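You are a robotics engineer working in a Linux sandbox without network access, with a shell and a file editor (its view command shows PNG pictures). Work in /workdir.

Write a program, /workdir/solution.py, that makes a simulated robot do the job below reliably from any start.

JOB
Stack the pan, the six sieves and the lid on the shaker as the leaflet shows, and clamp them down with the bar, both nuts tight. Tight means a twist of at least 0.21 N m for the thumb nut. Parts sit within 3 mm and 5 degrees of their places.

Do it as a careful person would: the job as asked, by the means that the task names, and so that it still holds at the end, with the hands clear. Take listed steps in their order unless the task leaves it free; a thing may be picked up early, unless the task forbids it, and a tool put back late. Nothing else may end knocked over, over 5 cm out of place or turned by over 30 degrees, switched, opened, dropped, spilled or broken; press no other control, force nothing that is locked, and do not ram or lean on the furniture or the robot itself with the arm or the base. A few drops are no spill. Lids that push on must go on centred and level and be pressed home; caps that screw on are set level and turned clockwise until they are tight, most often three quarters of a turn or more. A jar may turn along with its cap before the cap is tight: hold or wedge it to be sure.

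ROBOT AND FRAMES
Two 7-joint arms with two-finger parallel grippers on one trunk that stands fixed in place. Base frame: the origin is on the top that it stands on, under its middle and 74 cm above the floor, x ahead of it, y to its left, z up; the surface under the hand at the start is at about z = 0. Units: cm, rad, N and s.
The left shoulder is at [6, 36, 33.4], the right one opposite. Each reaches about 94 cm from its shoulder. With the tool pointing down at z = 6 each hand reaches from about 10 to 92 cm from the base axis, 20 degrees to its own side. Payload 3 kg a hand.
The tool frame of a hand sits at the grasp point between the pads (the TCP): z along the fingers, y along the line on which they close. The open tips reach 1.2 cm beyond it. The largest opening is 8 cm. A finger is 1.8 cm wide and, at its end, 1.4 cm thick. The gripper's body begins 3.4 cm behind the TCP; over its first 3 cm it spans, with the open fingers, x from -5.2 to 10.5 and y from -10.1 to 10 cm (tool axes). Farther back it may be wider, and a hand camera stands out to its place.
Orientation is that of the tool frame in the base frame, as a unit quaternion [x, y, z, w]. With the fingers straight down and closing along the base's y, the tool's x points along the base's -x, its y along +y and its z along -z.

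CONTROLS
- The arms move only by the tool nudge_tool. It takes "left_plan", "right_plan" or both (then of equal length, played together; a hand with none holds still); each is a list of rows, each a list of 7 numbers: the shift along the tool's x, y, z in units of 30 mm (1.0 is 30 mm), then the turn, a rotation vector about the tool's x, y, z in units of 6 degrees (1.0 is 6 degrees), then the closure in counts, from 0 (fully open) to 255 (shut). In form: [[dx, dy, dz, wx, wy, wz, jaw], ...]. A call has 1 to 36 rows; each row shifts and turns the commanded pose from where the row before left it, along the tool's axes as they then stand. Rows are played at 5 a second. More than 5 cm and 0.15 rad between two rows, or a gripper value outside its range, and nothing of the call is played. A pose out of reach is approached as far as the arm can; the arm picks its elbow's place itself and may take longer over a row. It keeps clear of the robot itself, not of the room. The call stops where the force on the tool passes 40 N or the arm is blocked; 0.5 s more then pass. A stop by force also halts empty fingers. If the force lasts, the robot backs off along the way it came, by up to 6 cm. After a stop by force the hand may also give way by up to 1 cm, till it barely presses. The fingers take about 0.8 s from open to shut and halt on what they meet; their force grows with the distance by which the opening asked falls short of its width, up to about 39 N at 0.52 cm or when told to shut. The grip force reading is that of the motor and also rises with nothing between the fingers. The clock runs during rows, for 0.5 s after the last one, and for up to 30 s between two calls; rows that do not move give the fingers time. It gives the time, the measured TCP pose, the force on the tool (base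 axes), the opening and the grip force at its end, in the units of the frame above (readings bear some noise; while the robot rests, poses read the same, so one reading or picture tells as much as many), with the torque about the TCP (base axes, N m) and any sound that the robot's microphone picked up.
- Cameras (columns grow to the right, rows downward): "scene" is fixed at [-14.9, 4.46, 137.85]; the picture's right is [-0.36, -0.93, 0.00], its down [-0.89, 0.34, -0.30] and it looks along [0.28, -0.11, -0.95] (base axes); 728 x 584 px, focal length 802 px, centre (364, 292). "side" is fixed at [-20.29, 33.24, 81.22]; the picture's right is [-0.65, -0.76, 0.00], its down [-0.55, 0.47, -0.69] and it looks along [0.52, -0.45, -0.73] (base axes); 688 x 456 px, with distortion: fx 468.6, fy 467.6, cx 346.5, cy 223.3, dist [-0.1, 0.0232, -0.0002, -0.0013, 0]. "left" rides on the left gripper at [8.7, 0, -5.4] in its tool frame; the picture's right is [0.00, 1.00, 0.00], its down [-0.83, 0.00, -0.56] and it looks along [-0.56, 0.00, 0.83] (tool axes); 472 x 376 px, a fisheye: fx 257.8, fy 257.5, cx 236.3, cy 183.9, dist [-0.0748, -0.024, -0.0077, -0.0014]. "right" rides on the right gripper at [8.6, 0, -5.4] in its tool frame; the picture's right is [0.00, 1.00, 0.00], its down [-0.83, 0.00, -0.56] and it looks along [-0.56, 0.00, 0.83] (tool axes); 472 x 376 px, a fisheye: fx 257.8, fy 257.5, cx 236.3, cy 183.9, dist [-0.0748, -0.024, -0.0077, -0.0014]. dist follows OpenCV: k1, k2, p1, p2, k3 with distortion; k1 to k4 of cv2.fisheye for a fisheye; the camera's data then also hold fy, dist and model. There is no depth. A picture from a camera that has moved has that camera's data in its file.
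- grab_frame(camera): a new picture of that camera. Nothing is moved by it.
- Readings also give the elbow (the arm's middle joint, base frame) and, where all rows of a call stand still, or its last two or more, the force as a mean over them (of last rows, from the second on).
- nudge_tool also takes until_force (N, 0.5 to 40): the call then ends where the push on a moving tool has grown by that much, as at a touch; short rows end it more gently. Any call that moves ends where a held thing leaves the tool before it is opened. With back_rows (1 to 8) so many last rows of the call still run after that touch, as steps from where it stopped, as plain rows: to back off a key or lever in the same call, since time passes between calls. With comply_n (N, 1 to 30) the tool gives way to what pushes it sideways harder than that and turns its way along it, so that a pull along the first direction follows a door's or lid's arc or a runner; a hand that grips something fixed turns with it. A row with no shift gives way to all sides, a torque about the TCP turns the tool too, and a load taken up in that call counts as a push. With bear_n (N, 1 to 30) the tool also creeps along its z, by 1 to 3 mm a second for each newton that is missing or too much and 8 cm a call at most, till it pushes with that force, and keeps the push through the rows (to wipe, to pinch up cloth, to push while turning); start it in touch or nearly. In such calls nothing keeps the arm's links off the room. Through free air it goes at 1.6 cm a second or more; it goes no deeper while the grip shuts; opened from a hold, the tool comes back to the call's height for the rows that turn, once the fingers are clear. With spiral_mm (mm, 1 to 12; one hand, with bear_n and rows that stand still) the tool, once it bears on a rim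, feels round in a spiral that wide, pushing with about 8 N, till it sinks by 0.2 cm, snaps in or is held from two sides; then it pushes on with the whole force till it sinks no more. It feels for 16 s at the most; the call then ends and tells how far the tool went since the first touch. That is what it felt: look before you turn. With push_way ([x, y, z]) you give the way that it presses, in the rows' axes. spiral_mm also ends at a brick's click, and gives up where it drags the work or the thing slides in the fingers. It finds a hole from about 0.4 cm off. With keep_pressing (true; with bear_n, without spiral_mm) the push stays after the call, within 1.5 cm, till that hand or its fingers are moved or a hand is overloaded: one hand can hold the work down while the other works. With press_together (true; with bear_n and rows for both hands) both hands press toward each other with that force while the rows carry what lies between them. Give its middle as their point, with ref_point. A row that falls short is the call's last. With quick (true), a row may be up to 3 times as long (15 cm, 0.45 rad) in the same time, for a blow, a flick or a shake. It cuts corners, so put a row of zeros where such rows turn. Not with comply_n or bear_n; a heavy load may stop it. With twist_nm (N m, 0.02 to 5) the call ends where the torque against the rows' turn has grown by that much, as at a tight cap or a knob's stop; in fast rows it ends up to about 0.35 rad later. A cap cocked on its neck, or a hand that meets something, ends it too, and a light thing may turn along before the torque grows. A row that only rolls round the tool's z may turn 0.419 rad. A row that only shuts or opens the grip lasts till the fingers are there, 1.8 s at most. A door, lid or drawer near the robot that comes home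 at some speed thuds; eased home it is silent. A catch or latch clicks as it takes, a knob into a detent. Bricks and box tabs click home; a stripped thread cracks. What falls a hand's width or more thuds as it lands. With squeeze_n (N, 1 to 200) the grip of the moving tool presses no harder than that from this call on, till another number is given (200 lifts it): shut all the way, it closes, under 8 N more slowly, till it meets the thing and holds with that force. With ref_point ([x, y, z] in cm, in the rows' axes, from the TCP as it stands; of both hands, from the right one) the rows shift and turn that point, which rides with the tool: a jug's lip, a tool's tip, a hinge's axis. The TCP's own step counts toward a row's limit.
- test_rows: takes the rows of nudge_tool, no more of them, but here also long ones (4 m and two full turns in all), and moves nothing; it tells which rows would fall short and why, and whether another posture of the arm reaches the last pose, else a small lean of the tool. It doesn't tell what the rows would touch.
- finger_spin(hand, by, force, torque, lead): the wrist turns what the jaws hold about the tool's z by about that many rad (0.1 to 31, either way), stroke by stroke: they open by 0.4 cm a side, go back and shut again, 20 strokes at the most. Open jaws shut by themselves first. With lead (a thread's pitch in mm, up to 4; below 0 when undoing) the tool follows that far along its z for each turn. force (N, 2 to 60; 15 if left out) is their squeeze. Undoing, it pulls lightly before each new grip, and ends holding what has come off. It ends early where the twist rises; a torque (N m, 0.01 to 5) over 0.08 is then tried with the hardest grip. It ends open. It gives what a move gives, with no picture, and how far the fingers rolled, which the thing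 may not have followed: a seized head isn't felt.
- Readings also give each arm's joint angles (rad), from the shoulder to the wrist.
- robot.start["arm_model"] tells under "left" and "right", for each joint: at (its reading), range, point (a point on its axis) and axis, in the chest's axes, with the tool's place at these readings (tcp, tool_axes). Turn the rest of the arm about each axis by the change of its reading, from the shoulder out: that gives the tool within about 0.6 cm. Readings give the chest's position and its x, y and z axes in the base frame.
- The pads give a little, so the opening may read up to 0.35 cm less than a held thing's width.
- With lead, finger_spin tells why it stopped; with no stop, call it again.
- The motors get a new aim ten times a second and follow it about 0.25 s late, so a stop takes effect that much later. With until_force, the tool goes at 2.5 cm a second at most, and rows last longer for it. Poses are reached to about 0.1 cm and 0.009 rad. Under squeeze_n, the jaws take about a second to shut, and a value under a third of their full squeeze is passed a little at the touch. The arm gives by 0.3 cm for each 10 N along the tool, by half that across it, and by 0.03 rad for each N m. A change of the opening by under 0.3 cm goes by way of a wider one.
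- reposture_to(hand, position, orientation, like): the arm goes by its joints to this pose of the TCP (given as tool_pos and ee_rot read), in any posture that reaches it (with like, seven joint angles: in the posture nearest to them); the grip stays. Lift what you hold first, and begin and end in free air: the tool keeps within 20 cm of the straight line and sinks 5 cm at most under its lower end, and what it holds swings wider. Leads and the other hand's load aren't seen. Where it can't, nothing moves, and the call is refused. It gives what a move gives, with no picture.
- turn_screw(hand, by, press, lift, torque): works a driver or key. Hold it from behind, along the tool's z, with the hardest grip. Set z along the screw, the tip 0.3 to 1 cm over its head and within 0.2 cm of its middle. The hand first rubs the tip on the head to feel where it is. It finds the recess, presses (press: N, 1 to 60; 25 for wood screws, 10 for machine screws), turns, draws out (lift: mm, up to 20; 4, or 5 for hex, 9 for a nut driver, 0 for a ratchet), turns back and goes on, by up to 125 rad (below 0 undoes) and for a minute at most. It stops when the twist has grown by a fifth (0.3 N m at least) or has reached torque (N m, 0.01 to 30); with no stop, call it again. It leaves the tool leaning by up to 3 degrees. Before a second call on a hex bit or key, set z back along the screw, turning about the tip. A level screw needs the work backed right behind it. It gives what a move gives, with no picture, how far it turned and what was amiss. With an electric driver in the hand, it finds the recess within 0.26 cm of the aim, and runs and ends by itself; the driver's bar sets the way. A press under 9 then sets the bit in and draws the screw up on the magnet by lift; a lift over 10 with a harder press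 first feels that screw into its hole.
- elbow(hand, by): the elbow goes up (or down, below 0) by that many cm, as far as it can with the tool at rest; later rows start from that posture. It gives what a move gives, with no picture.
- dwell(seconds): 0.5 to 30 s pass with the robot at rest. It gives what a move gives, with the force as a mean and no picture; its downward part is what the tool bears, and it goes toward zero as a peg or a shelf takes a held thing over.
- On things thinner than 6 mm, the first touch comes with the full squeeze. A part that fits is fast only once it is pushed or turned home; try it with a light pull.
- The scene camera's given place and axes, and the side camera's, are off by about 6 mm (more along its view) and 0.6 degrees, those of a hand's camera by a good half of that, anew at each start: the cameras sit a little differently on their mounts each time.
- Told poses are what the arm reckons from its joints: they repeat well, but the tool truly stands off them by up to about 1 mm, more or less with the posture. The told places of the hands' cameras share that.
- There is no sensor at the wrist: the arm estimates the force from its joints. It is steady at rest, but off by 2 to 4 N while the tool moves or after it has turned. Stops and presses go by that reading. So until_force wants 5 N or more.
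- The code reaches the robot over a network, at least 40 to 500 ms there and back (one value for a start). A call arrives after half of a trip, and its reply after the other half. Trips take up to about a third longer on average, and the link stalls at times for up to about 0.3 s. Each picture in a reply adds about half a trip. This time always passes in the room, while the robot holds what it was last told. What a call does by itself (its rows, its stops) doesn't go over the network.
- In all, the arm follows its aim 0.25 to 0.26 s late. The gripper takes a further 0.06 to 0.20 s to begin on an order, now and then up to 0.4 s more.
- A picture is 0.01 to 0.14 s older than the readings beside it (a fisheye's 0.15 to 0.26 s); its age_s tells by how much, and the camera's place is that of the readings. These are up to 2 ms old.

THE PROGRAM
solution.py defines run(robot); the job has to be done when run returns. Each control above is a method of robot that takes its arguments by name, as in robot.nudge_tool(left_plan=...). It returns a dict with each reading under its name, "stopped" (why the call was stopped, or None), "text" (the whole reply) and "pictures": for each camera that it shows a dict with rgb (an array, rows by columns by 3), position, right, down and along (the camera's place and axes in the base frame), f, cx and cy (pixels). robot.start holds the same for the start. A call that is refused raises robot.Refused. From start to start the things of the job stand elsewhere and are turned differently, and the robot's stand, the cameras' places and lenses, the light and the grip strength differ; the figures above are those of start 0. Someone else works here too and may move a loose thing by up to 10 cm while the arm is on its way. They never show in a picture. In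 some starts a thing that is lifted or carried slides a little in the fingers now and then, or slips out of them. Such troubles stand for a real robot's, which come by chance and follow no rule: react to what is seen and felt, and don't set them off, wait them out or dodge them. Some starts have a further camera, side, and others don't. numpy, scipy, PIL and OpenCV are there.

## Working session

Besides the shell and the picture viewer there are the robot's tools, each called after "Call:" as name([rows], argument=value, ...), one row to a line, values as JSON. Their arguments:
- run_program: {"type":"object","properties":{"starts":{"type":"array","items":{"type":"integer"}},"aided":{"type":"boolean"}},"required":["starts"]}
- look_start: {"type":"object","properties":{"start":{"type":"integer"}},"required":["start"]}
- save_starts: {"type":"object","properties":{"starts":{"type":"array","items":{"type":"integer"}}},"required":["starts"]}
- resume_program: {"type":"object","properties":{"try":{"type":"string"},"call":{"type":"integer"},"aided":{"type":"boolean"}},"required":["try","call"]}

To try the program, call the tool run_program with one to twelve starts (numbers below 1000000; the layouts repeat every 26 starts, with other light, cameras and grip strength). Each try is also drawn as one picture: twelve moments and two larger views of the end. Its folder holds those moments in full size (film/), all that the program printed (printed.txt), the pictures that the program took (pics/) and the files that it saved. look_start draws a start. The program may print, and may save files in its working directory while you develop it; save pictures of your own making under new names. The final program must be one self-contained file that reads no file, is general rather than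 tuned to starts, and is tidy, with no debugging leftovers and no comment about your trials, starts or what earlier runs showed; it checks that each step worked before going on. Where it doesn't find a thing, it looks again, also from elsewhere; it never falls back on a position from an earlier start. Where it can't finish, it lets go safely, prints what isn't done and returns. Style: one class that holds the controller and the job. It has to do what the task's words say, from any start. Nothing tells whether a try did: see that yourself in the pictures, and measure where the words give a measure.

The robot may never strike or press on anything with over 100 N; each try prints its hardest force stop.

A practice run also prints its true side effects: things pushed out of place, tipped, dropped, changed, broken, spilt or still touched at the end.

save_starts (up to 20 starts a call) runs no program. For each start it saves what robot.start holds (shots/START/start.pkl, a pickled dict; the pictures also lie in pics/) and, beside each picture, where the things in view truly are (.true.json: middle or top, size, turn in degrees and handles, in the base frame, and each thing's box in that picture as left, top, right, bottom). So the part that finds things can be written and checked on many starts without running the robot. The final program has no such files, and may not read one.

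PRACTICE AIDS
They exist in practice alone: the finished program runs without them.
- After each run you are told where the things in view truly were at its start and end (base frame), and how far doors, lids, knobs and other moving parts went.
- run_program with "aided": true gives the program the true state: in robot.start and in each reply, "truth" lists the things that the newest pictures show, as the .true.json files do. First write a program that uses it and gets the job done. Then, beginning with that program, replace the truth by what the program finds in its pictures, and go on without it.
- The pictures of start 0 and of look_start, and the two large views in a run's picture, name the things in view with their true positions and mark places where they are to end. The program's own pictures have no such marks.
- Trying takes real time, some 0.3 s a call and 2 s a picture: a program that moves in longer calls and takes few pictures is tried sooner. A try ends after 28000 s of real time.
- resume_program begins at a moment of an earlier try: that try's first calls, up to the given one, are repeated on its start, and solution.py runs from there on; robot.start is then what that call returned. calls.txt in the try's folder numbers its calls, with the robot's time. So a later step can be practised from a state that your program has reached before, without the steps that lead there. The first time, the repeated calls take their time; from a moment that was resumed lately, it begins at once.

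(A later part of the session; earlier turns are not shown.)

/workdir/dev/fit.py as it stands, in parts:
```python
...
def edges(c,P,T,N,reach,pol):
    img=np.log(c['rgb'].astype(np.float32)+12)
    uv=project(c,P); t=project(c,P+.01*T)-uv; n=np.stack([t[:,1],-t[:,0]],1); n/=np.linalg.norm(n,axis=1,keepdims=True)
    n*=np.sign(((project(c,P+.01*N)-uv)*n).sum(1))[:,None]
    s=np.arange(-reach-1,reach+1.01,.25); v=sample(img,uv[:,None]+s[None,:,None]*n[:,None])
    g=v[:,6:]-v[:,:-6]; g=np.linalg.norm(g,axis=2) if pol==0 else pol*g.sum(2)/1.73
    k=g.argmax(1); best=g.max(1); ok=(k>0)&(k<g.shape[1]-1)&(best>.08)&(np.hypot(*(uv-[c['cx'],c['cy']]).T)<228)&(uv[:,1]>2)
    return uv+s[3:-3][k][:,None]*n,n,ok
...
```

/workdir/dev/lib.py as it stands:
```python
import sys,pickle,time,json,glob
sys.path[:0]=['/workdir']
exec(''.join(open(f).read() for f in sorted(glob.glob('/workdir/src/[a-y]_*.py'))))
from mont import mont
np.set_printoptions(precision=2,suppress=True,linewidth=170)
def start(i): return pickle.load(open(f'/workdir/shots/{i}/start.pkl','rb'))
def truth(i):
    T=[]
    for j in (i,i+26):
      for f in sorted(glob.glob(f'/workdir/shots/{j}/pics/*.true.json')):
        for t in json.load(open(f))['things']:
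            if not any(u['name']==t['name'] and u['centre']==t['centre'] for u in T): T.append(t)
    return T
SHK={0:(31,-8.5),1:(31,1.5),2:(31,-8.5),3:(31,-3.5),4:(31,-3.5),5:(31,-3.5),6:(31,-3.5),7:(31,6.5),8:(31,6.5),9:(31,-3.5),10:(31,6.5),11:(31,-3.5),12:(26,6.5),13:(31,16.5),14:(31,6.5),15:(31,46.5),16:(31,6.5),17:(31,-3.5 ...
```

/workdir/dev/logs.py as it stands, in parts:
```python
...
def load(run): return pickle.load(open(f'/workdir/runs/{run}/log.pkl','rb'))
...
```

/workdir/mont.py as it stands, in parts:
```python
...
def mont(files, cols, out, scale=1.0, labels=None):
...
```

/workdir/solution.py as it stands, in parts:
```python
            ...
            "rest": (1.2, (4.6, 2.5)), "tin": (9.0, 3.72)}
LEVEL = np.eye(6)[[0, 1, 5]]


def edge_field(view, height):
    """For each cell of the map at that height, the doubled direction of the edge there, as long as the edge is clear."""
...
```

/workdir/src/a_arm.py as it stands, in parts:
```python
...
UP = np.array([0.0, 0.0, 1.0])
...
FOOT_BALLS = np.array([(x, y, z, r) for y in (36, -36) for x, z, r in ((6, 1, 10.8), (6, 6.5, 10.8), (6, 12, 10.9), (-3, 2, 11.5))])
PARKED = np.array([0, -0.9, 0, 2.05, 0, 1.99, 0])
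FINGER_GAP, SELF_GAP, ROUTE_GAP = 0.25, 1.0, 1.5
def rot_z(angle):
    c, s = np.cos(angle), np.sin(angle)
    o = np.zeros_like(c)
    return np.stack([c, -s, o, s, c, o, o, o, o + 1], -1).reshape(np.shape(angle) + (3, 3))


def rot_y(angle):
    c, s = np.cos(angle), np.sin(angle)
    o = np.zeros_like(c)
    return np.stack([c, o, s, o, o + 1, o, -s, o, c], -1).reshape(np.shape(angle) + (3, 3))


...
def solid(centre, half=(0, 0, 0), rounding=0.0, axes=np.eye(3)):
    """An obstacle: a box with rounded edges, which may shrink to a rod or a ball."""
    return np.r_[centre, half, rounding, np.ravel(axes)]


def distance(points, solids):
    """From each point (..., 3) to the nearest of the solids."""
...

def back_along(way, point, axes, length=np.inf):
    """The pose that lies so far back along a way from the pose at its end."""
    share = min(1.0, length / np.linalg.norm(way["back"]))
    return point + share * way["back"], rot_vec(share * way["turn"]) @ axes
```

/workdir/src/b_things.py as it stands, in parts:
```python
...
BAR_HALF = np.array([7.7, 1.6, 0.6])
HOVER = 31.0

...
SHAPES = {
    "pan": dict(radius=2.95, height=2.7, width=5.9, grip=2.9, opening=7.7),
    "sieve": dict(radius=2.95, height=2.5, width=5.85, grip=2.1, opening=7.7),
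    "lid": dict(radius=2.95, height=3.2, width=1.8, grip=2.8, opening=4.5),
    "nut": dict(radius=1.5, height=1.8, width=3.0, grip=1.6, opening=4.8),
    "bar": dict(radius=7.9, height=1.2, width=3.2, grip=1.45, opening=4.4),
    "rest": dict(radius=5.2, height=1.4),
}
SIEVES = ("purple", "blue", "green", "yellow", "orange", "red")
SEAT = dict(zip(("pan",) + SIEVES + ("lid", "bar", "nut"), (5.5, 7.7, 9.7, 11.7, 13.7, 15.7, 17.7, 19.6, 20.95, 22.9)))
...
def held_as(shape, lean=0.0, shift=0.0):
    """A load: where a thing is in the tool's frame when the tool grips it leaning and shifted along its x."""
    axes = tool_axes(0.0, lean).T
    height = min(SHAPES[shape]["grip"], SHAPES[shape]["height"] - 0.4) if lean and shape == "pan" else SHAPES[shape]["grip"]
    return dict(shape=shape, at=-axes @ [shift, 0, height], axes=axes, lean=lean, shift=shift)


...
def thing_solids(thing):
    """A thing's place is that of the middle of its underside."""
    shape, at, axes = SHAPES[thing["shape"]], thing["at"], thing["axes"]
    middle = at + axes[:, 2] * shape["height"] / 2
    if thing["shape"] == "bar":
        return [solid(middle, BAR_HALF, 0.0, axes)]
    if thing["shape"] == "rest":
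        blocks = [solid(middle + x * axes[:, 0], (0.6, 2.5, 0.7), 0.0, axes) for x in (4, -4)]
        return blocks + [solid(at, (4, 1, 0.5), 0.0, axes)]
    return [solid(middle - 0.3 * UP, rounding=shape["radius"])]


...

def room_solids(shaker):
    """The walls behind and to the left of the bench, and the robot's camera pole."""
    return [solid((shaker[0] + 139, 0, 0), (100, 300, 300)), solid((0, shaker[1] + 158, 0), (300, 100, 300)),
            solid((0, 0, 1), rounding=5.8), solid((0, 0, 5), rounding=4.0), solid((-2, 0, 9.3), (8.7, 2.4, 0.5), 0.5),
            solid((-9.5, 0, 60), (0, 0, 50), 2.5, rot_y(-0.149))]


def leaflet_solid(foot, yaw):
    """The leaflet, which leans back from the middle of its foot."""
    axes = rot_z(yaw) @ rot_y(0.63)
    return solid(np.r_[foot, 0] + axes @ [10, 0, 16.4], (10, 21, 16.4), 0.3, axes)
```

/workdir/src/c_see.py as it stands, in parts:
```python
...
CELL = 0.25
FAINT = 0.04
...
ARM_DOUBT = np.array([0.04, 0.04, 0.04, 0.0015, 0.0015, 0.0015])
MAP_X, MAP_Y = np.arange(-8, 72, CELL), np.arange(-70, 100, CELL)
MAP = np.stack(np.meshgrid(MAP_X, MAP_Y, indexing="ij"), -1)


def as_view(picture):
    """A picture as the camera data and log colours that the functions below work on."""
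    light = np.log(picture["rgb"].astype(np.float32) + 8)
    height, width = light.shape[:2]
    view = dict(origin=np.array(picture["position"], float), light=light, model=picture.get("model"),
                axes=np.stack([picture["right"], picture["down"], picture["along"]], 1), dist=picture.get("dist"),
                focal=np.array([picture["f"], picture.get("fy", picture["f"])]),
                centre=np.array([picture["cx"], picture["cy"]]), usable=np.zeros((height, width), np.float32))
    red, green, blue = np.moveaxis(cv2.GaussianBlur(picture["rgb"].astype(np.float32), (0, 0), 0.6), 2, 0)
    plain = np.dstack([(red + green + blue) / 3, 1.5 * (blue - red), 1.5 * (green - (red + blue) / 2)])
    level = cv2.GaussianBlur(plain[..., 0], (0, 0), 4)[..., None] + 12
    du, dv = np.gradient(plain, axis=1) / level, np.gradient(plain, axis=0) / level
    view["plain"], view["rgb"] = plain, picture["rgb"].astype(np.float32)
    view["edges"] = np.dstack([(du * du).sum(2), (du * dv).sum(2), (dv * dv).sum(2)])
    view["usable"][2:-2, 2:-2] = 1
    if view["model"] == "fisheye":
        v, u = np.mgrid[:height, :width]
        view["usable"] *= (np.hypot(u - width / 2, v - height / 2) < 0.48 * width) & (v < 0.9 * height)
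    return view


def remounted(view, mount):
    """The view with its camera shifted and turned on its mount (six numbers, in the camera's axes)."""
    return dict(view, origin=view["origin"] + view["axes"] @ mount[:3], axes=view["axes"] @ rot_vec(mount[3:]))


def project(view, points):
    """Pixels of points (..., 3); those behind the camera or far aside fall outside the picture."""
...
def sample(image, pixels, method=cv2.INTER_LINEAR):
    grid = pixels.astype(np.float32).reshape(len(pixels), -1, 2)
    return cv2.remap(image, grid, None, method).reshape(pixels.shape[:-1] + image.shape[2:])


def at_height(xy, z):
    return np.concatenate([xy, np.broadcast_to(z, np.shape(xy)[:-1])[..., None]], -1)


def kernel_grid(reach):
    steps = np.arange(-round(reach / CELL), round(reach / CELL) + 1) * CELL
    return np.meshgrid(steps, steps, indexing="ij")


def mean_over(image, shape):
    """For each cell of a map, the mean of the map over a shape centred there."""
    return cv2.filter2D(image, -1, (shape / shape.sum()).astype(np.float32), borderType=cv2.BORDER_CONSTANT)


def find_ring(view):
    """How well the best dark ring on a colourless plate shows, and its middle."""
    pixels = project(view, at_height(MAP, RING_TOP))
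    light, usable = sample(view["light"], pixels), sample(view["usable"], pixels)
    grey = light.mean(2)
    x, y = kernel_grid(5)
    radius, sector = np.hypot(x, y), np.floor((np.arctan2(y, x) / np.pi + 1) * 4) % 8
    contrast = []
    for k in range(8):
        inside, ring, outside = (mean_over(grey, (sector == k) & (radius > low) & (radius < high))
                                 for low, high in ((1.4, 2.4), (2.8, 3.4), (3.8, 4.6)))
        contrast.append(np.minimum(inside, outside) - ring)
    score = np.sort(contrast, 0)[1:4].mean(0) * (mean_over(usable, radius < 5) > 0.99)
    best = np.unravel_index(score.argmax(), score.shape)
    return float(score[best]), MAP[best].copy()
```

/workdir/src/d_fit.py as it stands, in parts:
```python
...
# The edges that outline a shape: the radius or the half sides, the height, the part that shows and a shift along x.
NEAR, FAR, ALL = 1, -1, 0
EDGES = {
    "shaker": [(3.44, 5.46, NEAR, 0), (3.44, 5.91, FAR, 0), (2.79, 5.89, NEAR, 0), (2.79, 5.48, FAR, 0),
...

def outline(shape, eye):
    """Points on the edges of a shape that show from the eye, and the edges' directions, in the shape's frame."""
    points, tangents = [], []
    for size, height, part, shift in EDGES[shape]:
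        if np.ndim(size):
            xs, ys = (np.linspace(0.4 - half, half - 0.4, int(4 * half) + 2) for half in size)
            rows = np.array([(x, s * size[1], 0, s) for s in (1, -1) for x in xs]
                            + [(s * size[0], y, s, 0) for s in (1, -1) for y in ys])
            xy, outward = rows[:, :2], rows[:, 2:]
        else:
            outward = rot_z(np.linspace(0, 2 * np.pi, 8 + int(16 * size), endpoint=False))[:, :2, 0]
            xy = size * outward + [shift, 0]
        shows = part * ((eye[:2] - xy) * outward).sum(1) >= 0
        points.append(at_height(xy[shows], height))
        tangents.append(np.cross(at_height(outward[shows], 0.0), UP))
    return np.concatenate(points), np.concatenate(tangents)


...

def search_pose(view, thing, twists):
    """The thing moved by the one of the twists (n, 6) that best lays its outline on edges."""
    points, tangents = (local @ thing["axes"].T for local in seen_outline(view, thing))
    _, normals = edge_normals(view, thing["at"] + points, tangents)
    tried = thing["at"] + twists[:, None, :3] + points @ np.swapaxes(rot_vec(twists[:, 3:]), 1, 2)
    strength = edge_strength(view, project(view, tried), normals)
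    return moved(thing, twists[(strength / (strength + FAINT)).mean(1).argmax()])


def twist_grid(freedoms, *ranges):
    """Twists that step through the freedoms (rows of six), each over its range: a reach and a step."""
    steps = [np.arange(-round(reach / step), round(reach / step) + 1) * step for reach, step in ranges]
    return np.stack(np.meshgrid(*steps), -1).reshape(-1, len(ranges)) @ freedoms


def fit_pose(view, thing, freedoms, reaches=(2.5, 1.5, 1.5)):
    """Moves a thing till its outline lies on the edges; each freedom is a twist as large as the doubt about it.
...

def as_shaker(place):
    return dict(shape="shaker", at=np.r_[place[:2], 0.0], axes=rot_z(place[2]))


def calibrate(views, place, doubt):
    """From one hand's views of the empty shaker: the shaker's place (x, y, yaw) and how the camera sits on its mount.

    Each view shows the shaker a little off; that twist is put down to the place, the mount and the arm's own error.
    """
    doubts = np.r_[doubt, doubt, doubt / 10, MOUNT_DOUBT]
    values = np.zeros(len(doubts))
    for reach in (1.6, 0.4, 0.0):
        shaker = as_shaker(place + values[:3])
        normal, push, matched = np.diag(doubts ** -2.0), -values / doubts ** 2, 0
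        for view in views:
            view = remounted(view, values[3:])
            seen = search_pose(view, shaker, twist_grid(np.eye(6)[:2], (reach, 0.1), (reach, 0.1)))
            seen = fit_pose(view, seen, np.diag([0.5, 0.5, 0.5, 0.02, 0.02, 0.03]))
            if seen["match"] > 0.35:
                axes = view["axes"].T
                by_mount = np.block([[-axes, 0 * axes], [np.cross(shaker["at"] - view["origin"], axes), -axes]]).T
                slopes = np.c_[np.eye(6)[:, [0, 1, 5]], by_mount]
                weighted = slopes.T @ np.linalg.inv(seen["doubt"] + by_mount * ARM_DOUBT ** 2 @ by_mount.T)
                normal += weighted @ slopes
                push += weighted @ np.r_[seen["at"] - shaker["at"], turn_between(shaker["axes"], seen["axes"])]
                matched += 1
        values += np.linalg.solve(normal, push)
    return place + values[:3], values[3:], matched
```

Call:
resume_program(try="018_start0", call=279)

```text
start 0: the program ran to its end; ended at 414 s after 9 calls; force stops 0; side effects: none; picture: runs/020_start0/film.png
truly, at the start (base frame, cm): catch pan middle [32.6, -46.8, 1.4], turned -172.0 degrees; purple sieve middle [17.5, -12.7, 1.3], turned -68.0 degrees; blue sieve middle [20.3, 15.0, 1.3], turned -123.0 degrees; green sieve middle [21.5, -46.0, 1.3], turned -158.0 degrees; yellow sieve middle [45.4, -12.8, 1.3], turned 29.0 degrees; orange sieve middle [32.2, 19.5, 1.3], turned -123.0 degrees; red sieve middle [27.7, -27.1, 1.3], turned -140.0 degrees; sieve lid middle [45.6, -23.9, 1.6], turned 29.0 degrees; clamp bar middle [39.6, 6.9, 0.6], turned -14.0 degrees; thumb nut middle [17.4, -30.1, 0.9], turned 142.0 degrees; thumb nut middle [57.3, -34.3, 0.9], turned 40.0 degrees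; leaflet middle [61.9, -7.8, 13.3], turned -91.0 degrees; bar rest middle [43.0, 15.0, 0.7], turned -90.0 degrees
truly, at the end (base frame, cm): catch pan middle [31.1, -8.5, 6.8], turned -88.0 degrees; purple sieve middle [31.1, -8.5, 8.9], turned -107.0 degrees; blue sieve middle [31.1, -8.5, 10.9], turned -129.0 degrees; green sieve middle [31.0, -8.5, 12.9], turned -129.0 degrees; yellow sieve middle [31.0, -8.5, 14.9], turned 23.0 degrees; orange sieve middle [31.0, -8.5, 16.9], turned -129.0 degrees; red sieve middle [31.0, -8.5, 18.9], turned -149.0 degrees; sieve lid middle [31.0, -8.6, 21.2], turned -25.0 degrees; clamp bar middle [31.0, -8.6, 21.6], turned -89.0 degrees; thumb nut middle [38.0, 11.9, 0.9], turned 142.0 degrees; thumb nut middle [42.1, 24.1, 0.9], turned 70.0 degrees; bar rest middle [43.0, 15.0, 0.7], turned -90.0 degrees; leaflet middle [61.9, -7.8, 13.3], turned -91.0 degrees
[ 0.83  0.26 -0.14  2.7   0.21  0.19  2.06] [38.04 12.03  5.1 ] [17.61, 25.11, 61.91]
clock: 404.3
left_tool_pos: [38.04, 12.03, 5.1]
left_ee_rot: [0.708, -0.706, 0.001, 0.002]
left_force: [4.1, -0.3, -0.2]
left_moment: [-0.58, 1.0, 0.47]
left_width: 4.81
left_grip_force: 0.1
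left_joint angles: [0.831, 0.257, -0.143, 2.697, 0.206, 0.194, 2.063]
left_elbow: [17.61, 25.11, 61.91]
right_tool_pos: [26.89, -35.96, 62.03]
right_ee_rot: [0.0, 1.0, -0.001, -0.001]
right_force: [1.1, 4.3, 9.6]
right_moment: [-0.6, -0.14, -0.28]
right_width: 4.78
right_grip_force: 0.0
right_joint angles: [-0.002, -0.899, 0.002, 2.049, 0.0, 1.993, 0.0]
right_elbow: [-13.61, -36.0, 59.5]
left joints allow a turn about the tool's z of: [6.283, -0.698]
chest position: [-0.0, 0.01, 33.4]
chest axes: [[1.0, 0.0, 0.0], [0.0, 1.0, 0.0], [0.0, 0.0, 1.0]]
3 [ 0.84  0.33 -0.13  2.67  0.32  0.14  1.98] [18.8, 23.19, 60.61] 0.8 None []
5 [ 0.94  0.27 -0.23  2.69  0.32  0.2   1.98] [16.98, 24.09, 61.81] 0.9 None []
8.6 [ 1.1   0.14 -0.41  2.72  0.21  0.3   2.06] [14.41, 26.81, 63.6] 1.0 None []
12 [ 2.04  0.08 -1.35  2.72  0.2   0.41  2.07] [11.3, 28.6, 64.79] 1.4 None []
16 [ 2.63  0.29 -1.9   2.7   0.5   0.59  1.85] [4.3, 26.09, 64.51] 1.3 None []
20 [ 2.68  0.49 -1.98  2.67  0.66  0.8   1.74] [-1.5, 23.9, 62.8] 1.1 None []
24 [ 2.67  0.67 -2.02  2.62  0.73  1.    1.67] [-5.71, 21.8, 60.4] 1.0 None []
27 [ 2.65  0.79 -2.05  2.58  0.77  1.14  1.62] [-7.81, 20.19, 58.4] 0.9 None []
29 [ 2.62  0.86 -2.07  2.54  0.78  1.23  1.59] [-8.78, 19.02, 57.09] 0.8 None []
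```

```bash
cd /workdir/dev; python - <<'E'
from logs import *
ims=[]
for run,idx in (('018_start15',(1,3)),('018_start22',(1,3))):
    L=load(run)
    for i in idx: ims.append(cv2.resize(L[i]['pic']['rgb'][:,:,::-1],(660,500))); print(run,L[i]['cam'],L[i]['pic']['position'])
mont(ims,2,'../v/a.png')
E
```

```text
018_start15 right [ 18.12 -35.99  67.37]
018_start15 side [-17.17 -40.27 110.43]
018_start22 right [ 18.17 -35.97  67.32]
018_start22 side [-65.17 -54.78  69.32]
```

View /workdir/v/a.png

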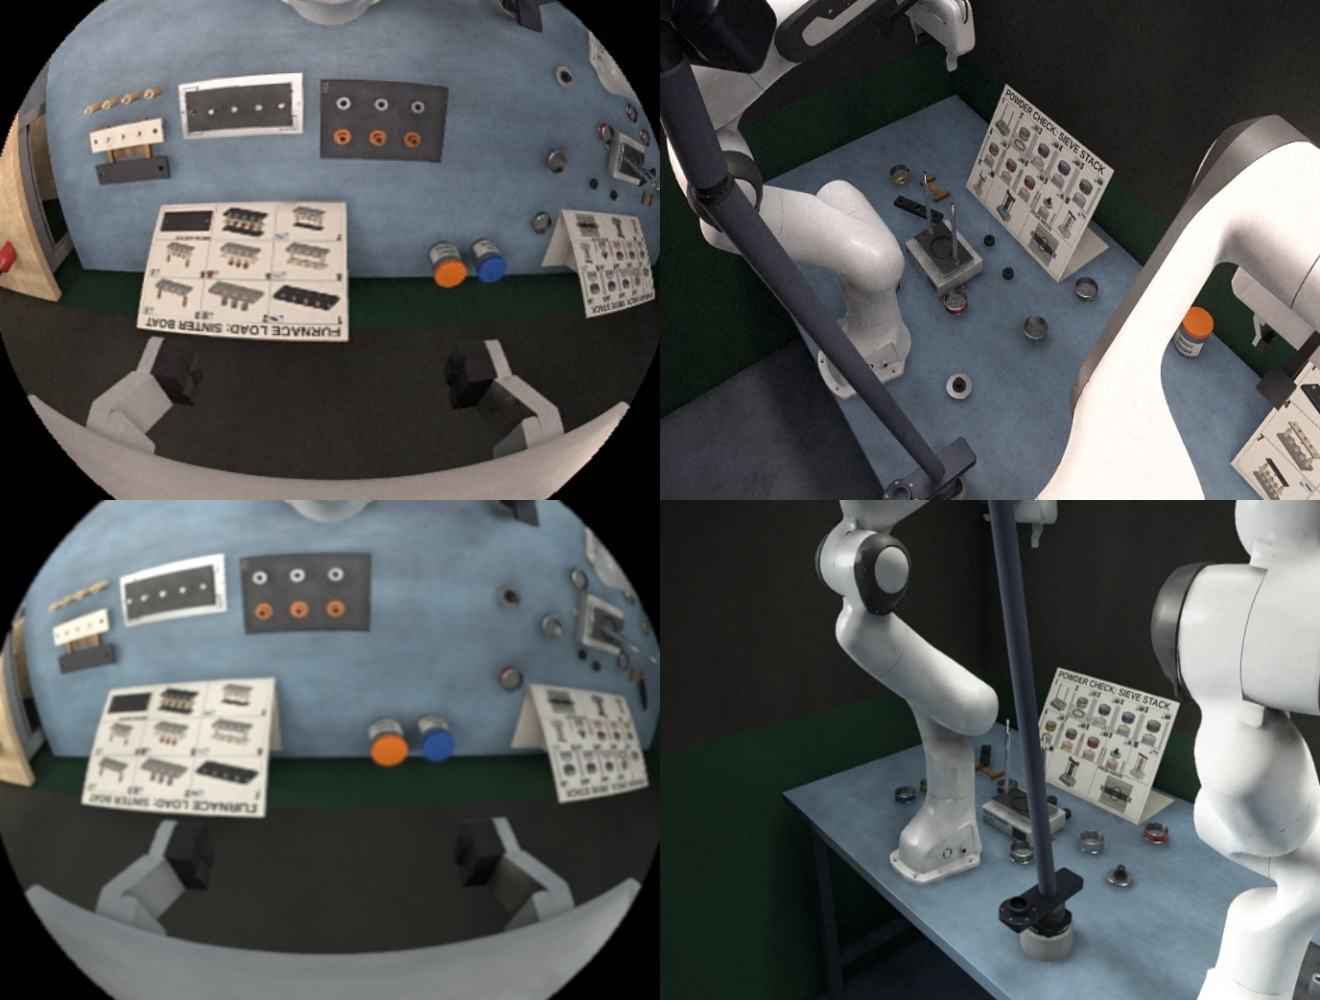

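```bash
cd /workdir; python - <<'E'
s=open('src/c_see.py').read()
i=s.index('def as_view'); j=s.index('def remounted')
s=s[:i]+'''def as_view(picture):
    """A picture as the camera data, colours and edges that the functions below work on."""
    rgb = picture["rgb"].astype(np.float32)
    height, width = rgb.shape[:2]
    red, green, blue = np.moveaxis(rgb, 2, 0)
    view = dict(origin=np.array(picture["position"], float), model=picture.get("model"), dist=picture.get("dist"),
                axes=np.stack([picture["right"], picture["down"], picture["along"]], 1),
                focal=np.array([picture["f"], picture.get("fy", picture["f"])]),
                centre=np.array([picture["cx"], picture["cy"]]), usable=np.zeros((height, width), np.float32), rgb=rgb,
                plain=np.dstack([(red + green + blue) / 3, 1.5 * (blue - red), 1.5 * (green - (red + blue) / 2)]))
    view["edges"] = edge_tensor(view["plain"])
    view["usable"][2:-2, 2:-2] = 1
    if view["model"] == "fisheye":
        v, u = np.mgrid[:height, :width]
        view["usable"] *= (np.hypot(u - width / 2, v - height / 2) < 0.48 * width) & (v < 0.9 * height)
    return view


def edge_tensor(plain):
    """The products of a picture's slopes along its columns and rows, against the brightness round about."""
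    plain = cv2.GaussianBlur(plain, (0, 0), 0.6)
    level = cv2.GaussianBlur(plain[..., 0], (0, 0), 4)[..., None] + 12
    du, dv = np.gradient(plain, axis=1) / level, np.gradient(plain, axis=0) / level
    return np.dstack([(du * du).sum(2), (du * dv).sum(2), (dv * dv).sum(2)])


'''+s[j:]
s=s.replace('''    light, usable = sample(view["light"], pixels), sample(view["usable"], pixels)
    grey = light.mean(2)
''','''    grey, usable = np.log(sample(view["rgb"], pixels) + 8).mean(2), sample(view["usable"], pixels)
''')
s=s.replace('''def at_height(''','''def in_picture(view, points):
    return sample(view["usable"], project(view, points)) > 0.99


def sight_room(view, point, solids):
    """How much of the bench round a point shows past the solids, as a radius; below zero the point is hidden."""
    share = np.linspace(1, 3 / np.linalg.norm(point - view["origin"]), 80)
    return (distance(view["origin"] + share[:, None] * (point - view["origin"]), solids) / share).min()


def at_height(''')
s=s.replace("MAP_X, MAP_Y = np.arange(-8, 72, CELL), np.arange(-70, 100, CELL)\nMAP = np.stack(np.meshgrid(MAP_X, MAP_Y, indexing=\"ij\"), -1)","MAP = np.moveaxis(np.mgrid[-8:72:CELL, -70:106:CELL], 0, 2)")
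open('src/c_see.py','w').write(s)

s=open('src/d_fit.py').read()
s=s.replace('''NEAR, FAR, ALL = 1, -1, 0
''','''NEAR, FAR, ALL = 1, -1, 0
''')
s=s.replace('''def search_pose(view, thing, twists):
    """The thing moved by the one of the twists (n, 6) that best lays its outline on edges."""''','''def search_pose(view, thing, twists, penalties=0.0):
    """The thing moved by the one of the twists (n, 6) that best lays its outline on edges."""''')
s=s.replace("twists[(strength / (strength + FAINT)).mean(1).argmax()])","twists[((strength / (strength + FAINT)).mean(1) - penalties).argmax()])")
s=s.replace('''def as_shaker(''','''def fit_level(view, thing, reach, step=0.1):
    """Fits a thing that stands at a known height, within reach of where it is thought to be."""
    return fit_pose(view, search_pose(view, thing, twist_grid(LEVEL[:2], (reach, step), (reach, step))), 0.3 * LEVEL[:2])


def fit_bar(view, bar):
    """Fits the bar, which may lie on the bench, on its rest or aslant between the two."""
    fits, sight = [], view["origin"] - bar["at"]
    for height, pitch in [(0, 0), (1.4, 0)] + [(7.7 * abs(pitch), pitch) for pitch in (-0.16, -0.1, 0.1, 0.16)]:
        yaw = np.arctan2(bar["axes"][1, 0], bar["axes"][0, 0])
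        guess = dict(bar, at=bar["at"] + sight * (height - bar["at"][2]) / sight[2], axes=rot_z(yaw) @ rot_y(pitch))
        guess = search_pose(view, guess, twist_grid(LEVEL, (0.75, 0.15), (0.75, 0.15), (0.075, 0.015)))
        fits.append(fit_pose(view, guess, np.diag([0.3, 0.3, 0.15, 0.04, 0.04, 0.03])))
    return max(fits, key=lambda fit: fit["match"])


def fit_load(view, load, tcp, axes):
    """The load as it lies in the fingers now: it may have slid, most likely toward their tips, and tipped."""
    expected = dict(shape=load["shape"], at=tcp + axes @ load["at"], axes=axes @ load["axes"])
    shifts, tip = np.c_[axes.T, np.zeros((3, 3))], np.r_[np.cross(axes[:, 1], expected["at"] - tcp), axes[:, 1]]
    amounts = twist_grid(np.eye(3), (0.6, 0.1), (1.0, 0.1), (0.24, 0.03))
    slid = search_pose(view, expected, amounts @ [shifts[0], shifts[2], tip], abs(amounts) @ [0.15, 0.03, 0.15])
    kept, slid = (fit_pose(view, thing, np.r_[0.04 * shifts, [0.01 * tip]], (2, 1.5)) for thing in (expected, slid))
    if slid["match"] < max(kept["match"] + 0.1, 0.35):
        return dict(load, match=kept["match"])
    return dict(load, at=(slid["at"] - tcp) @ axes * [1, 0, 1], axes=axes.T @ slid["axes"], match=slid["match"])


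def as_shaker(''')
s=s.replace("twist_grid(np.eye(6)[:2], (reach","twist_grid(LEVEL[:2], (reach").replace("np.c_[np.eye(6)[:, [0, 1, 5]], by_mount]","np.c_[LEVEL.T, by_mount]")
s=s.replace('''

def outline(''','''LEVEL = np.eye(6)[[0, 1, 5]]


def outline(''',1).replace("}\nLEVEL","}\nLEVEL")
open('src/d_fit.py','w').write(s)
E
cat > src/e_spot.py <<'E'


# ---------------------------------------------------------------- spotting things on the bench

# The hues of the sieves' bands: the direction, in degrees, of red against green and blue against green.
HUES = dict(zip(SIEVES, (54, 124, -127, -75, -35, -6)))
YAWS = np.radians(np.arange(0, 180, 6))


def chroma(colours):
    """Red and blue against green, on a log scale that calms down in the dark."""
    light = np.log(colours + 10)
    return light[..., ::2] - light[..., 1:2]


def tints(view, points):
    """The chroma of the picture at these points, with the bench, which is the bluest thing about, taken for grey."""
    spots = at_height(MAP[::6, ::6].reshape(-1, 2), 0.0)
    spots = spots[in_picture(view, spots)]
    spots = spots[np.argsort(np.linalg.norm(spots - points.reshape(-1, 3).mean(0), axis=1))[:700]]
    colours = sample(view["rgb"], project(view, spots))
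    blueness = chroma(colours) @ [-1, 1]
    bench = np.median(colours[blueness >= np.median(blueness)], 0) + 1
    return chroma(sample(view["rgb"], project(view, points)) * bench.mean() / bench)


def band_votes(view, thing):
    """What the wall of a sieve or the pan says about its name; the taller it shows, the more it counts."""
    eye = view["origin"] - thing["at"]
    wall = thing["at"] + 2.92 * rot_z(np.arctan2(eye[1], eye[0]) + np.linspace(-0.8, 0.8, 15))[:, :, 0]
    wall = wall + np.multiply.outer([[0.75], [1.15], [1.45], [1.75], [2.13]], UP)
    tall = np.linalg.norm(project(view, wall[0, 7]) - project(view, wall[-1, 7]))
    if tall < 3 or np.hypot(*eye[:2]) < 6 or not in_picture(view, wall).all():
        return {}
    red, blue = np.median(tints(view, wall[1:-1]), (0, 1))
    if np.hypot(red, blue) > 0.22:
        return {max(HUES, key=lambda name: np.cos(np.arctan2(blue, red) - np.radians(HUES[name]))): min(tall, 8)}
    return {"pan": min(tall, 8)} if np.hypot(red, blue) < 0.07 else {}


def edge_field(view, height):
    """For each cell of the map at that height, the doubled direction of the edge there, as long as the edge is clear."""
    pixels = project(view, at_height(MAP, height))
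    blur = 0.3 * CELL * view["focal"][0] / max(view["origin"][2], 10)
    yy, xy, xx = np.moveaxis(edge_tensor(sample(cv2.GaussianBlur(view["plain"], (0, 0), blur), pixels)), 2, 0)
    weight = cv2.erode(sample(view["usable"], pixels), None) / (xx + yy + FAINT ** 2)
    return (xx - yy) * weight, 2 * xy * weight


def contour_score(field, size, yaw=0.0):
    """For each cell, how much of a circle (size is its radius) or rectangle (its half sides) round it shows as edges."""
    x, y = kernel_grid(np.max(size) + 1)
    if np.ndim(size):
        along, across = np.moveaxis(abs(np.dstack([x, y]) @ rot_z(yaw)[:2, :2]) - size, 2, 0)
        weight, normal = np.exp(-(np.maximum(along, across) / 0.45) ** 2), yaw + np.pi / 2 * (across > along)
    else:
        weight, normal = np.exp(-((np.hypot(x, y) - size) / 0.25) ** 2), np.arctan2(y, x)
    return sum(cv2.filter2D(part, -1, weight * wave(2 * normal) / weight.sum()) for part, wave in zip(field, (np.cos, np.sin)))


def rest_scores(view):
    """For each yaw and cell, how much of the bar's rest, two blocks and a web, shows brown there."""
    points = at_height(MAP, 1.0)
    brown = (np.minimum(*np.moveaxis(tints(view, points) * [1, -1], 2, 0)) > 0.28) & in_picture(view, points)
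    places = [abs(np.dstack(kernel_grid(5.5)) @ rot_z(yaw)[:2, :2]) for yaw in YAWS[::2]]
    shapes = [(place[..., 0] < 4.6) & (place[..., 1] < np.where(place[..., 0] > 3.4, 2.5, 1.0)) for place in places]
    return np.repeat([mean_over(brown.astype(np.float32), shape) for shape in shapes], 2, 0)


def spot_things(view, shows):
    """The things that a picture shows on the bench; shows tells whether a point of the bench is in sight."""
    low = edge_field(view, 1.2)
    small = contour_score(low, 1.48)
    scores = [("lid", 0.6, [np.minimum(contour_score(low, 2.9), cv2.dilate(small, np.ones((5, 5))))]),
              ("sieve", 0.62, [contour_score(edge_field(view, 2.45), 2.85)]),
              ("tin", 0.75, [contour_score(edge_field(view, 9.0), 3.72)]),
              ("nut", 0.66, [small]),
              ("bar", 0.5, [contour_score(low, BAR_HALF[:2], yaw) for yaw in YAWS]),
              ("rest", 0.35, rest_scores(view))]
    found = []
    for shape, enough, by_yaw in scores:
        score = np.max(by_yaw, 0)
        peaks = np.argwhere((score == cv2.dilate(score, np.ones((15, 15)))) & (score > enough))
        for i, j in sorted(peaks, key=lambda cell: -score[tuple(cell)]):
            at = np.r_[MAP[i, j], 0]
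            if shows(at + 1.5 * UP) and not any(distance(at + UP, thing_solids(other)) < 0.8 for other in found if other["shape"] != "bar"):
                found.append(dict(shape=shape, at=at, axes=rot_z(YAWS[np.argmax([turned[i, j] for turned in by_yaw])]), score=score[i, j]))
                if shape in ("bar", "rest"):
                    break
    return found


def find_leaflet(view, shaker):
    """The middle of the leaflet's foot and its yaw, where paper best meets bench, and the contrast there."""
    up, across = np.array([np.sin(LEAFLET_LEAN), 0, np.cos(LEAFLET_LEAN)]), np.array([0, 1.0, 0])
    pairs = [(y * across + 1.2 * up, y * across - [1.2, 0, 0]) for y in np.linspace(-19, 19, 12)]
    pairs += [(s * up + side * 19.8 * across, s * up + side * 22.2 * across) for s in np.linspace(2, 16, 6) for side in (1, -1)]
    places = twist_grid(np.eye(3), (8, 0.5), (18, 0.5), (0.14, 0.035)) + [shaker[0] + 21, shaker[1], 0]
    points = at_height(places[:, :2], 0.0)[:, None] + np.reshape(pairs, (-1, 3)) @ np.swapaxes(rot_z(places[:, 2]), 1, 2)
    paper = np.clip(tints(view, points) @ [2.5, -2.5], 0, 1) * (sample(view["plain"], project(view, points))[..., 0] > 50)
    usable = in_picture(view, points)
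    contrast = ((paper[:, ::2] - paper[:, 1::2]) * usable[:, ::2] * usable[:, 1::2]).mean(1)
    return places[contrast.argmax()], contrast.max()
E
python - <<'E'
s=open('src/b_things.py').read()
s=s.replace("HOVER = 31.0","LEAFLET_LEAN = 0.63\nHOVER = 31.0").replace("rot_y(0.63)","rot_y(LEAFLET_LEAN)")
s=s.replace('''    "rest": dict(radius=5.2, height=1.4),
''','''    "rest": dict(radius=5.2, height=1.4),
    "tin": dict(radius=3.9, height=9.0),
''')
s=s.replace('''    return [solid(middle - 0.3 * UP, rounding=shape["radius"])]''','''    if thing["shape"] == "tin":
        return [solid(at, (0, 0, shape["height"] - 2), shape["radius"])]
    return [solid(middle - 0.3 * UP, rounding=shape["radius"])]''')
i=s.index('def room_solids'); j=s.index('def leaflet_solid')
s=s[:i]+'''def room_solids(shaker):
    """The walls behind and to the left of the bench that the shaker is bolted to, and the next workplace on it."""
    x, y = shaker[:2]
    return [solid((x + 139, 0, 0), (100, 300, 300)), solid((0, y + 158, 0), (300, 100, 300)),
            solid((x + 35, y - 103, 0), (50, 50, 10)), solid((x + 68, y - 125, 0), (50, 50, 28))]


def pole_solids():
    """The robot's camera pole with its foot and clamp."""
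    return [solid((0, 0, 1), rounding=5.8), solid((0, 0, 5), rounding=4.0), solid((-2, 0, 9.3), (8.7, 2.4, 0.5), 0.5),
            solid((-9.5, 0, 60), (0, 0, 50), 2.5, rot_y(-0.149))]


'''+s[j:]
s=s.replace('''    height = min(SHAPES[shape]["grip"], SHAPES[shape]["height"] - 0.4) if lean and shape == "pan" else SHAPES[shape]["grip"]
''','''    height = LEANING_GRIP.get(shape, SHAPES[shape]["grip"]) if lean else SHAPES[shape]["grip"]
''').replace('SIEVES = ("purple"','LEANING_GRIP = {"pan": 2.3, "lid": 3.1}\nSIEVES = ("purple"')
open('src/b_things.py','w').write(s)
s=open('src/a_arm.py').read()
s=s.replace("PARKED = np.array([0, -0.9, 0, 2.05, 0, 1.99, 0])","PARKED = np.array([0, -0.8, 0, 1.6, 0, 2.34, 0])").replace("\n\n\n\ndef back_along","\n\n\ndef back_along")
open('src/a_arm.py','w').write(s)
E
cd dev; cat > z5.py <<'E'
from logs import *
for i in range(46):
    v=as_view(start(i)['pictures']['scene']); sh=np.r_[SHK[i%26],0]; s,c=find_ring(v); v['origin']=v['origin']+np.r_[sh[:2]-c,0]
    t=time.time(); p,q=find_leaflet(v,sh); l=[t for t in truth(i%26) if t['name']=='leaflet']
    if l: y=np.radians(l[0]['yaw']+90); f=np.r_[l[0]['centre'][:2]-10.3*np.array([np.cos(y),np.sin(y)]),y]
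    print(i,round(s,2),(c-sh[:2]).round(1),(p-f).round(2) if l else p,round(q,2),end=' | ' if i%3<2 else '\n')
for run in ('018_start5','018_start15','018_start0','018_start22'):
    i=int(run.split('start')[1]); v=as_view(load(run)[0]['pic']); sh=np.r_[SHK[i%26],0]; s,c=find_ring(v); v['origin']=v['origin']+np.r_[sh[:2]-c,0]; print(run,s,*find_leaflet(v,sh))
print(time.time()-t)
E
python z5.py
```

```text
0 0.81 [0.  0.2] [ 0.4  -0.38 -0.02] 0.61 | 1 0.81 [0. 0.] [ 0.4 -0.5  0. ] 0.77 | 2 0.68 [-0.5  1. ] [ 0.9   0.5  -0.04] 0.78
3 0.91 [1.8 0.2] [ 0.79 -0.26  0.02] 0.64 | 4 1.07 [1.2 0. ] [ 0.4 -0.5  0. ] 0.77 | 5 0.83 [1.  0.5] [ 0.6  -0.78  0.02] 0.73
6 1.04 [0.  0.5] [0.4  0.   0.04] 0.57 | 7 0.73 [-1.5 -0.2] [ 0.4 -0.5  0. ] 0.69 | 8 0.77 [-2.2  0.8] [ 1.    0.   -0.04] 0.73
9 0.78 [-0.2 -1.2] [ 1.29 -1.16 -0.  ] 0.68 | 10 1.04 [ 0.2 -0.5] [0.4 0.5 0. ] 0.67 | 11 0.72 [-2.   1.5] [ 0.6 -0.3  0. ] 0.75
12 0.86 [0.  0.2] [ 0.9 -0.5  0. ] 0.76 | 13 0.94 [-1.5  0.2] [ 0.3   0.02 -0.02] 0.67 | 14 1.15 [-1.2  0.2] [ 0.49 -0.36  0.02] 0.71
15 0.84 [ 0.2 -0.2] [51.5 44.5  0. ] 0.66 | 16 1.09 [-0.8  1. ] [ 1.19  0.56 -0.03] 0.73 | 17 0.81 [ 0.2 -0.2] [ 0.6   0.92 -0.02] 0.66
18 0.77 [0.  0.2] [ 0.57  0.52 -0.03] 0.63 | 19 0.98 [-1.8  1.8] [ 0.59 -0.24  0.  ] 0.72 | 20 0.71 [ 0.  -0.5] [ 0.4   0.08 -0.02] 0.73
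21 0.82 [-1.2  1. ] [ 0.4   0.62 -0.02] 0.48 | 22 0.73 [1.  0.8] [0.9  0.   0.04] 0.61 | 23 0.88 [-0.2  0. ] [ 0.5 -0.6  0. ] 0.75
24 1.15 [ 0.  -0.8] [ 0.6 -0.7  0. ] 0.74 | 25 0.88 [ 0.8 -1.5] [0.8 0.2 0. ] 0.77 | 26 0.79 [-0.8  1. ] [ 0.9  -0.38 -0.02] 0.54
27 0.97 [1. 1.] [ 0.4 -0.5  0. ] 0.72 | 28 1.06 [-0.8  1.5] [-0.1 -0.5  0. ] 0.65 | 29 0.9 [-0.2 -0.2] [ 0.79  0.24 -0.02] 0.72
30 0.96 [-0.8  0. ] [-0.1  1.   0. ] 0.8 | 31 0.58 [-0.2 -0.5] [ 0.6  -1.28  0.02] 0.7 | 32 1.0 [-0.2  1. ] [0.9 0.  0. ] 0.59
33 0.95 [1.  0.5] [ 0.4 -0.5  0. ] 0.75 | 34 0.82 [0.5 1. ] [0.5 0.  0. ] 0.75 | 35 0.69 [-0.5 -0.8] [ 0.79  0.34 -0.  ] 0.64
36 0.76 [1.2 0.8] [0.4 0.5 0. ] 0.78 | 37 0.91 [-0.2 -0.8] [ 0.6   0.7  -0.04] 0.7 | 38 0.8 [0.  1.8] [0.4 0.5 0. ] 0.68
39 0.75 [-0.2  1. ] [ 0.3   0.02 -0.02] 0.63 | 40 0.92 [-0.2 -0.5] [ 0.49 -0.36 -0.02] 0.61 | 41 0.71 [-0.2  0.8] [51.5 44.5  0. ] 0.79
42 1.02 [-0.2  0. ] [ 0.69 -0.44  0.  ] 0.76 | 43 0.78 [0.2 0. ] [ 0.6   0.42 -0.02] 0.64 | 44 0.66 [0.  1.8] [0.57 0.02 0.  ] 0.63
45 1.02 [-1.  1.] [ 1.09  0.26 -0.03] 0.76 | 018_start5 0.8393442630767822 [52.   -1.   -0.04] 0.7414951920509338
018_start15 1.0163465738296509 [51.5 44.   0. ] 0.7022265096505483
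018_start0 0.7710148692131042 [52.   -7.5  -0.04] 0.6854668259620667
018_start22 1.0895954370498657 [47.5  31.5   0.04] 0.6347756584485372
3.2503316402435303
```

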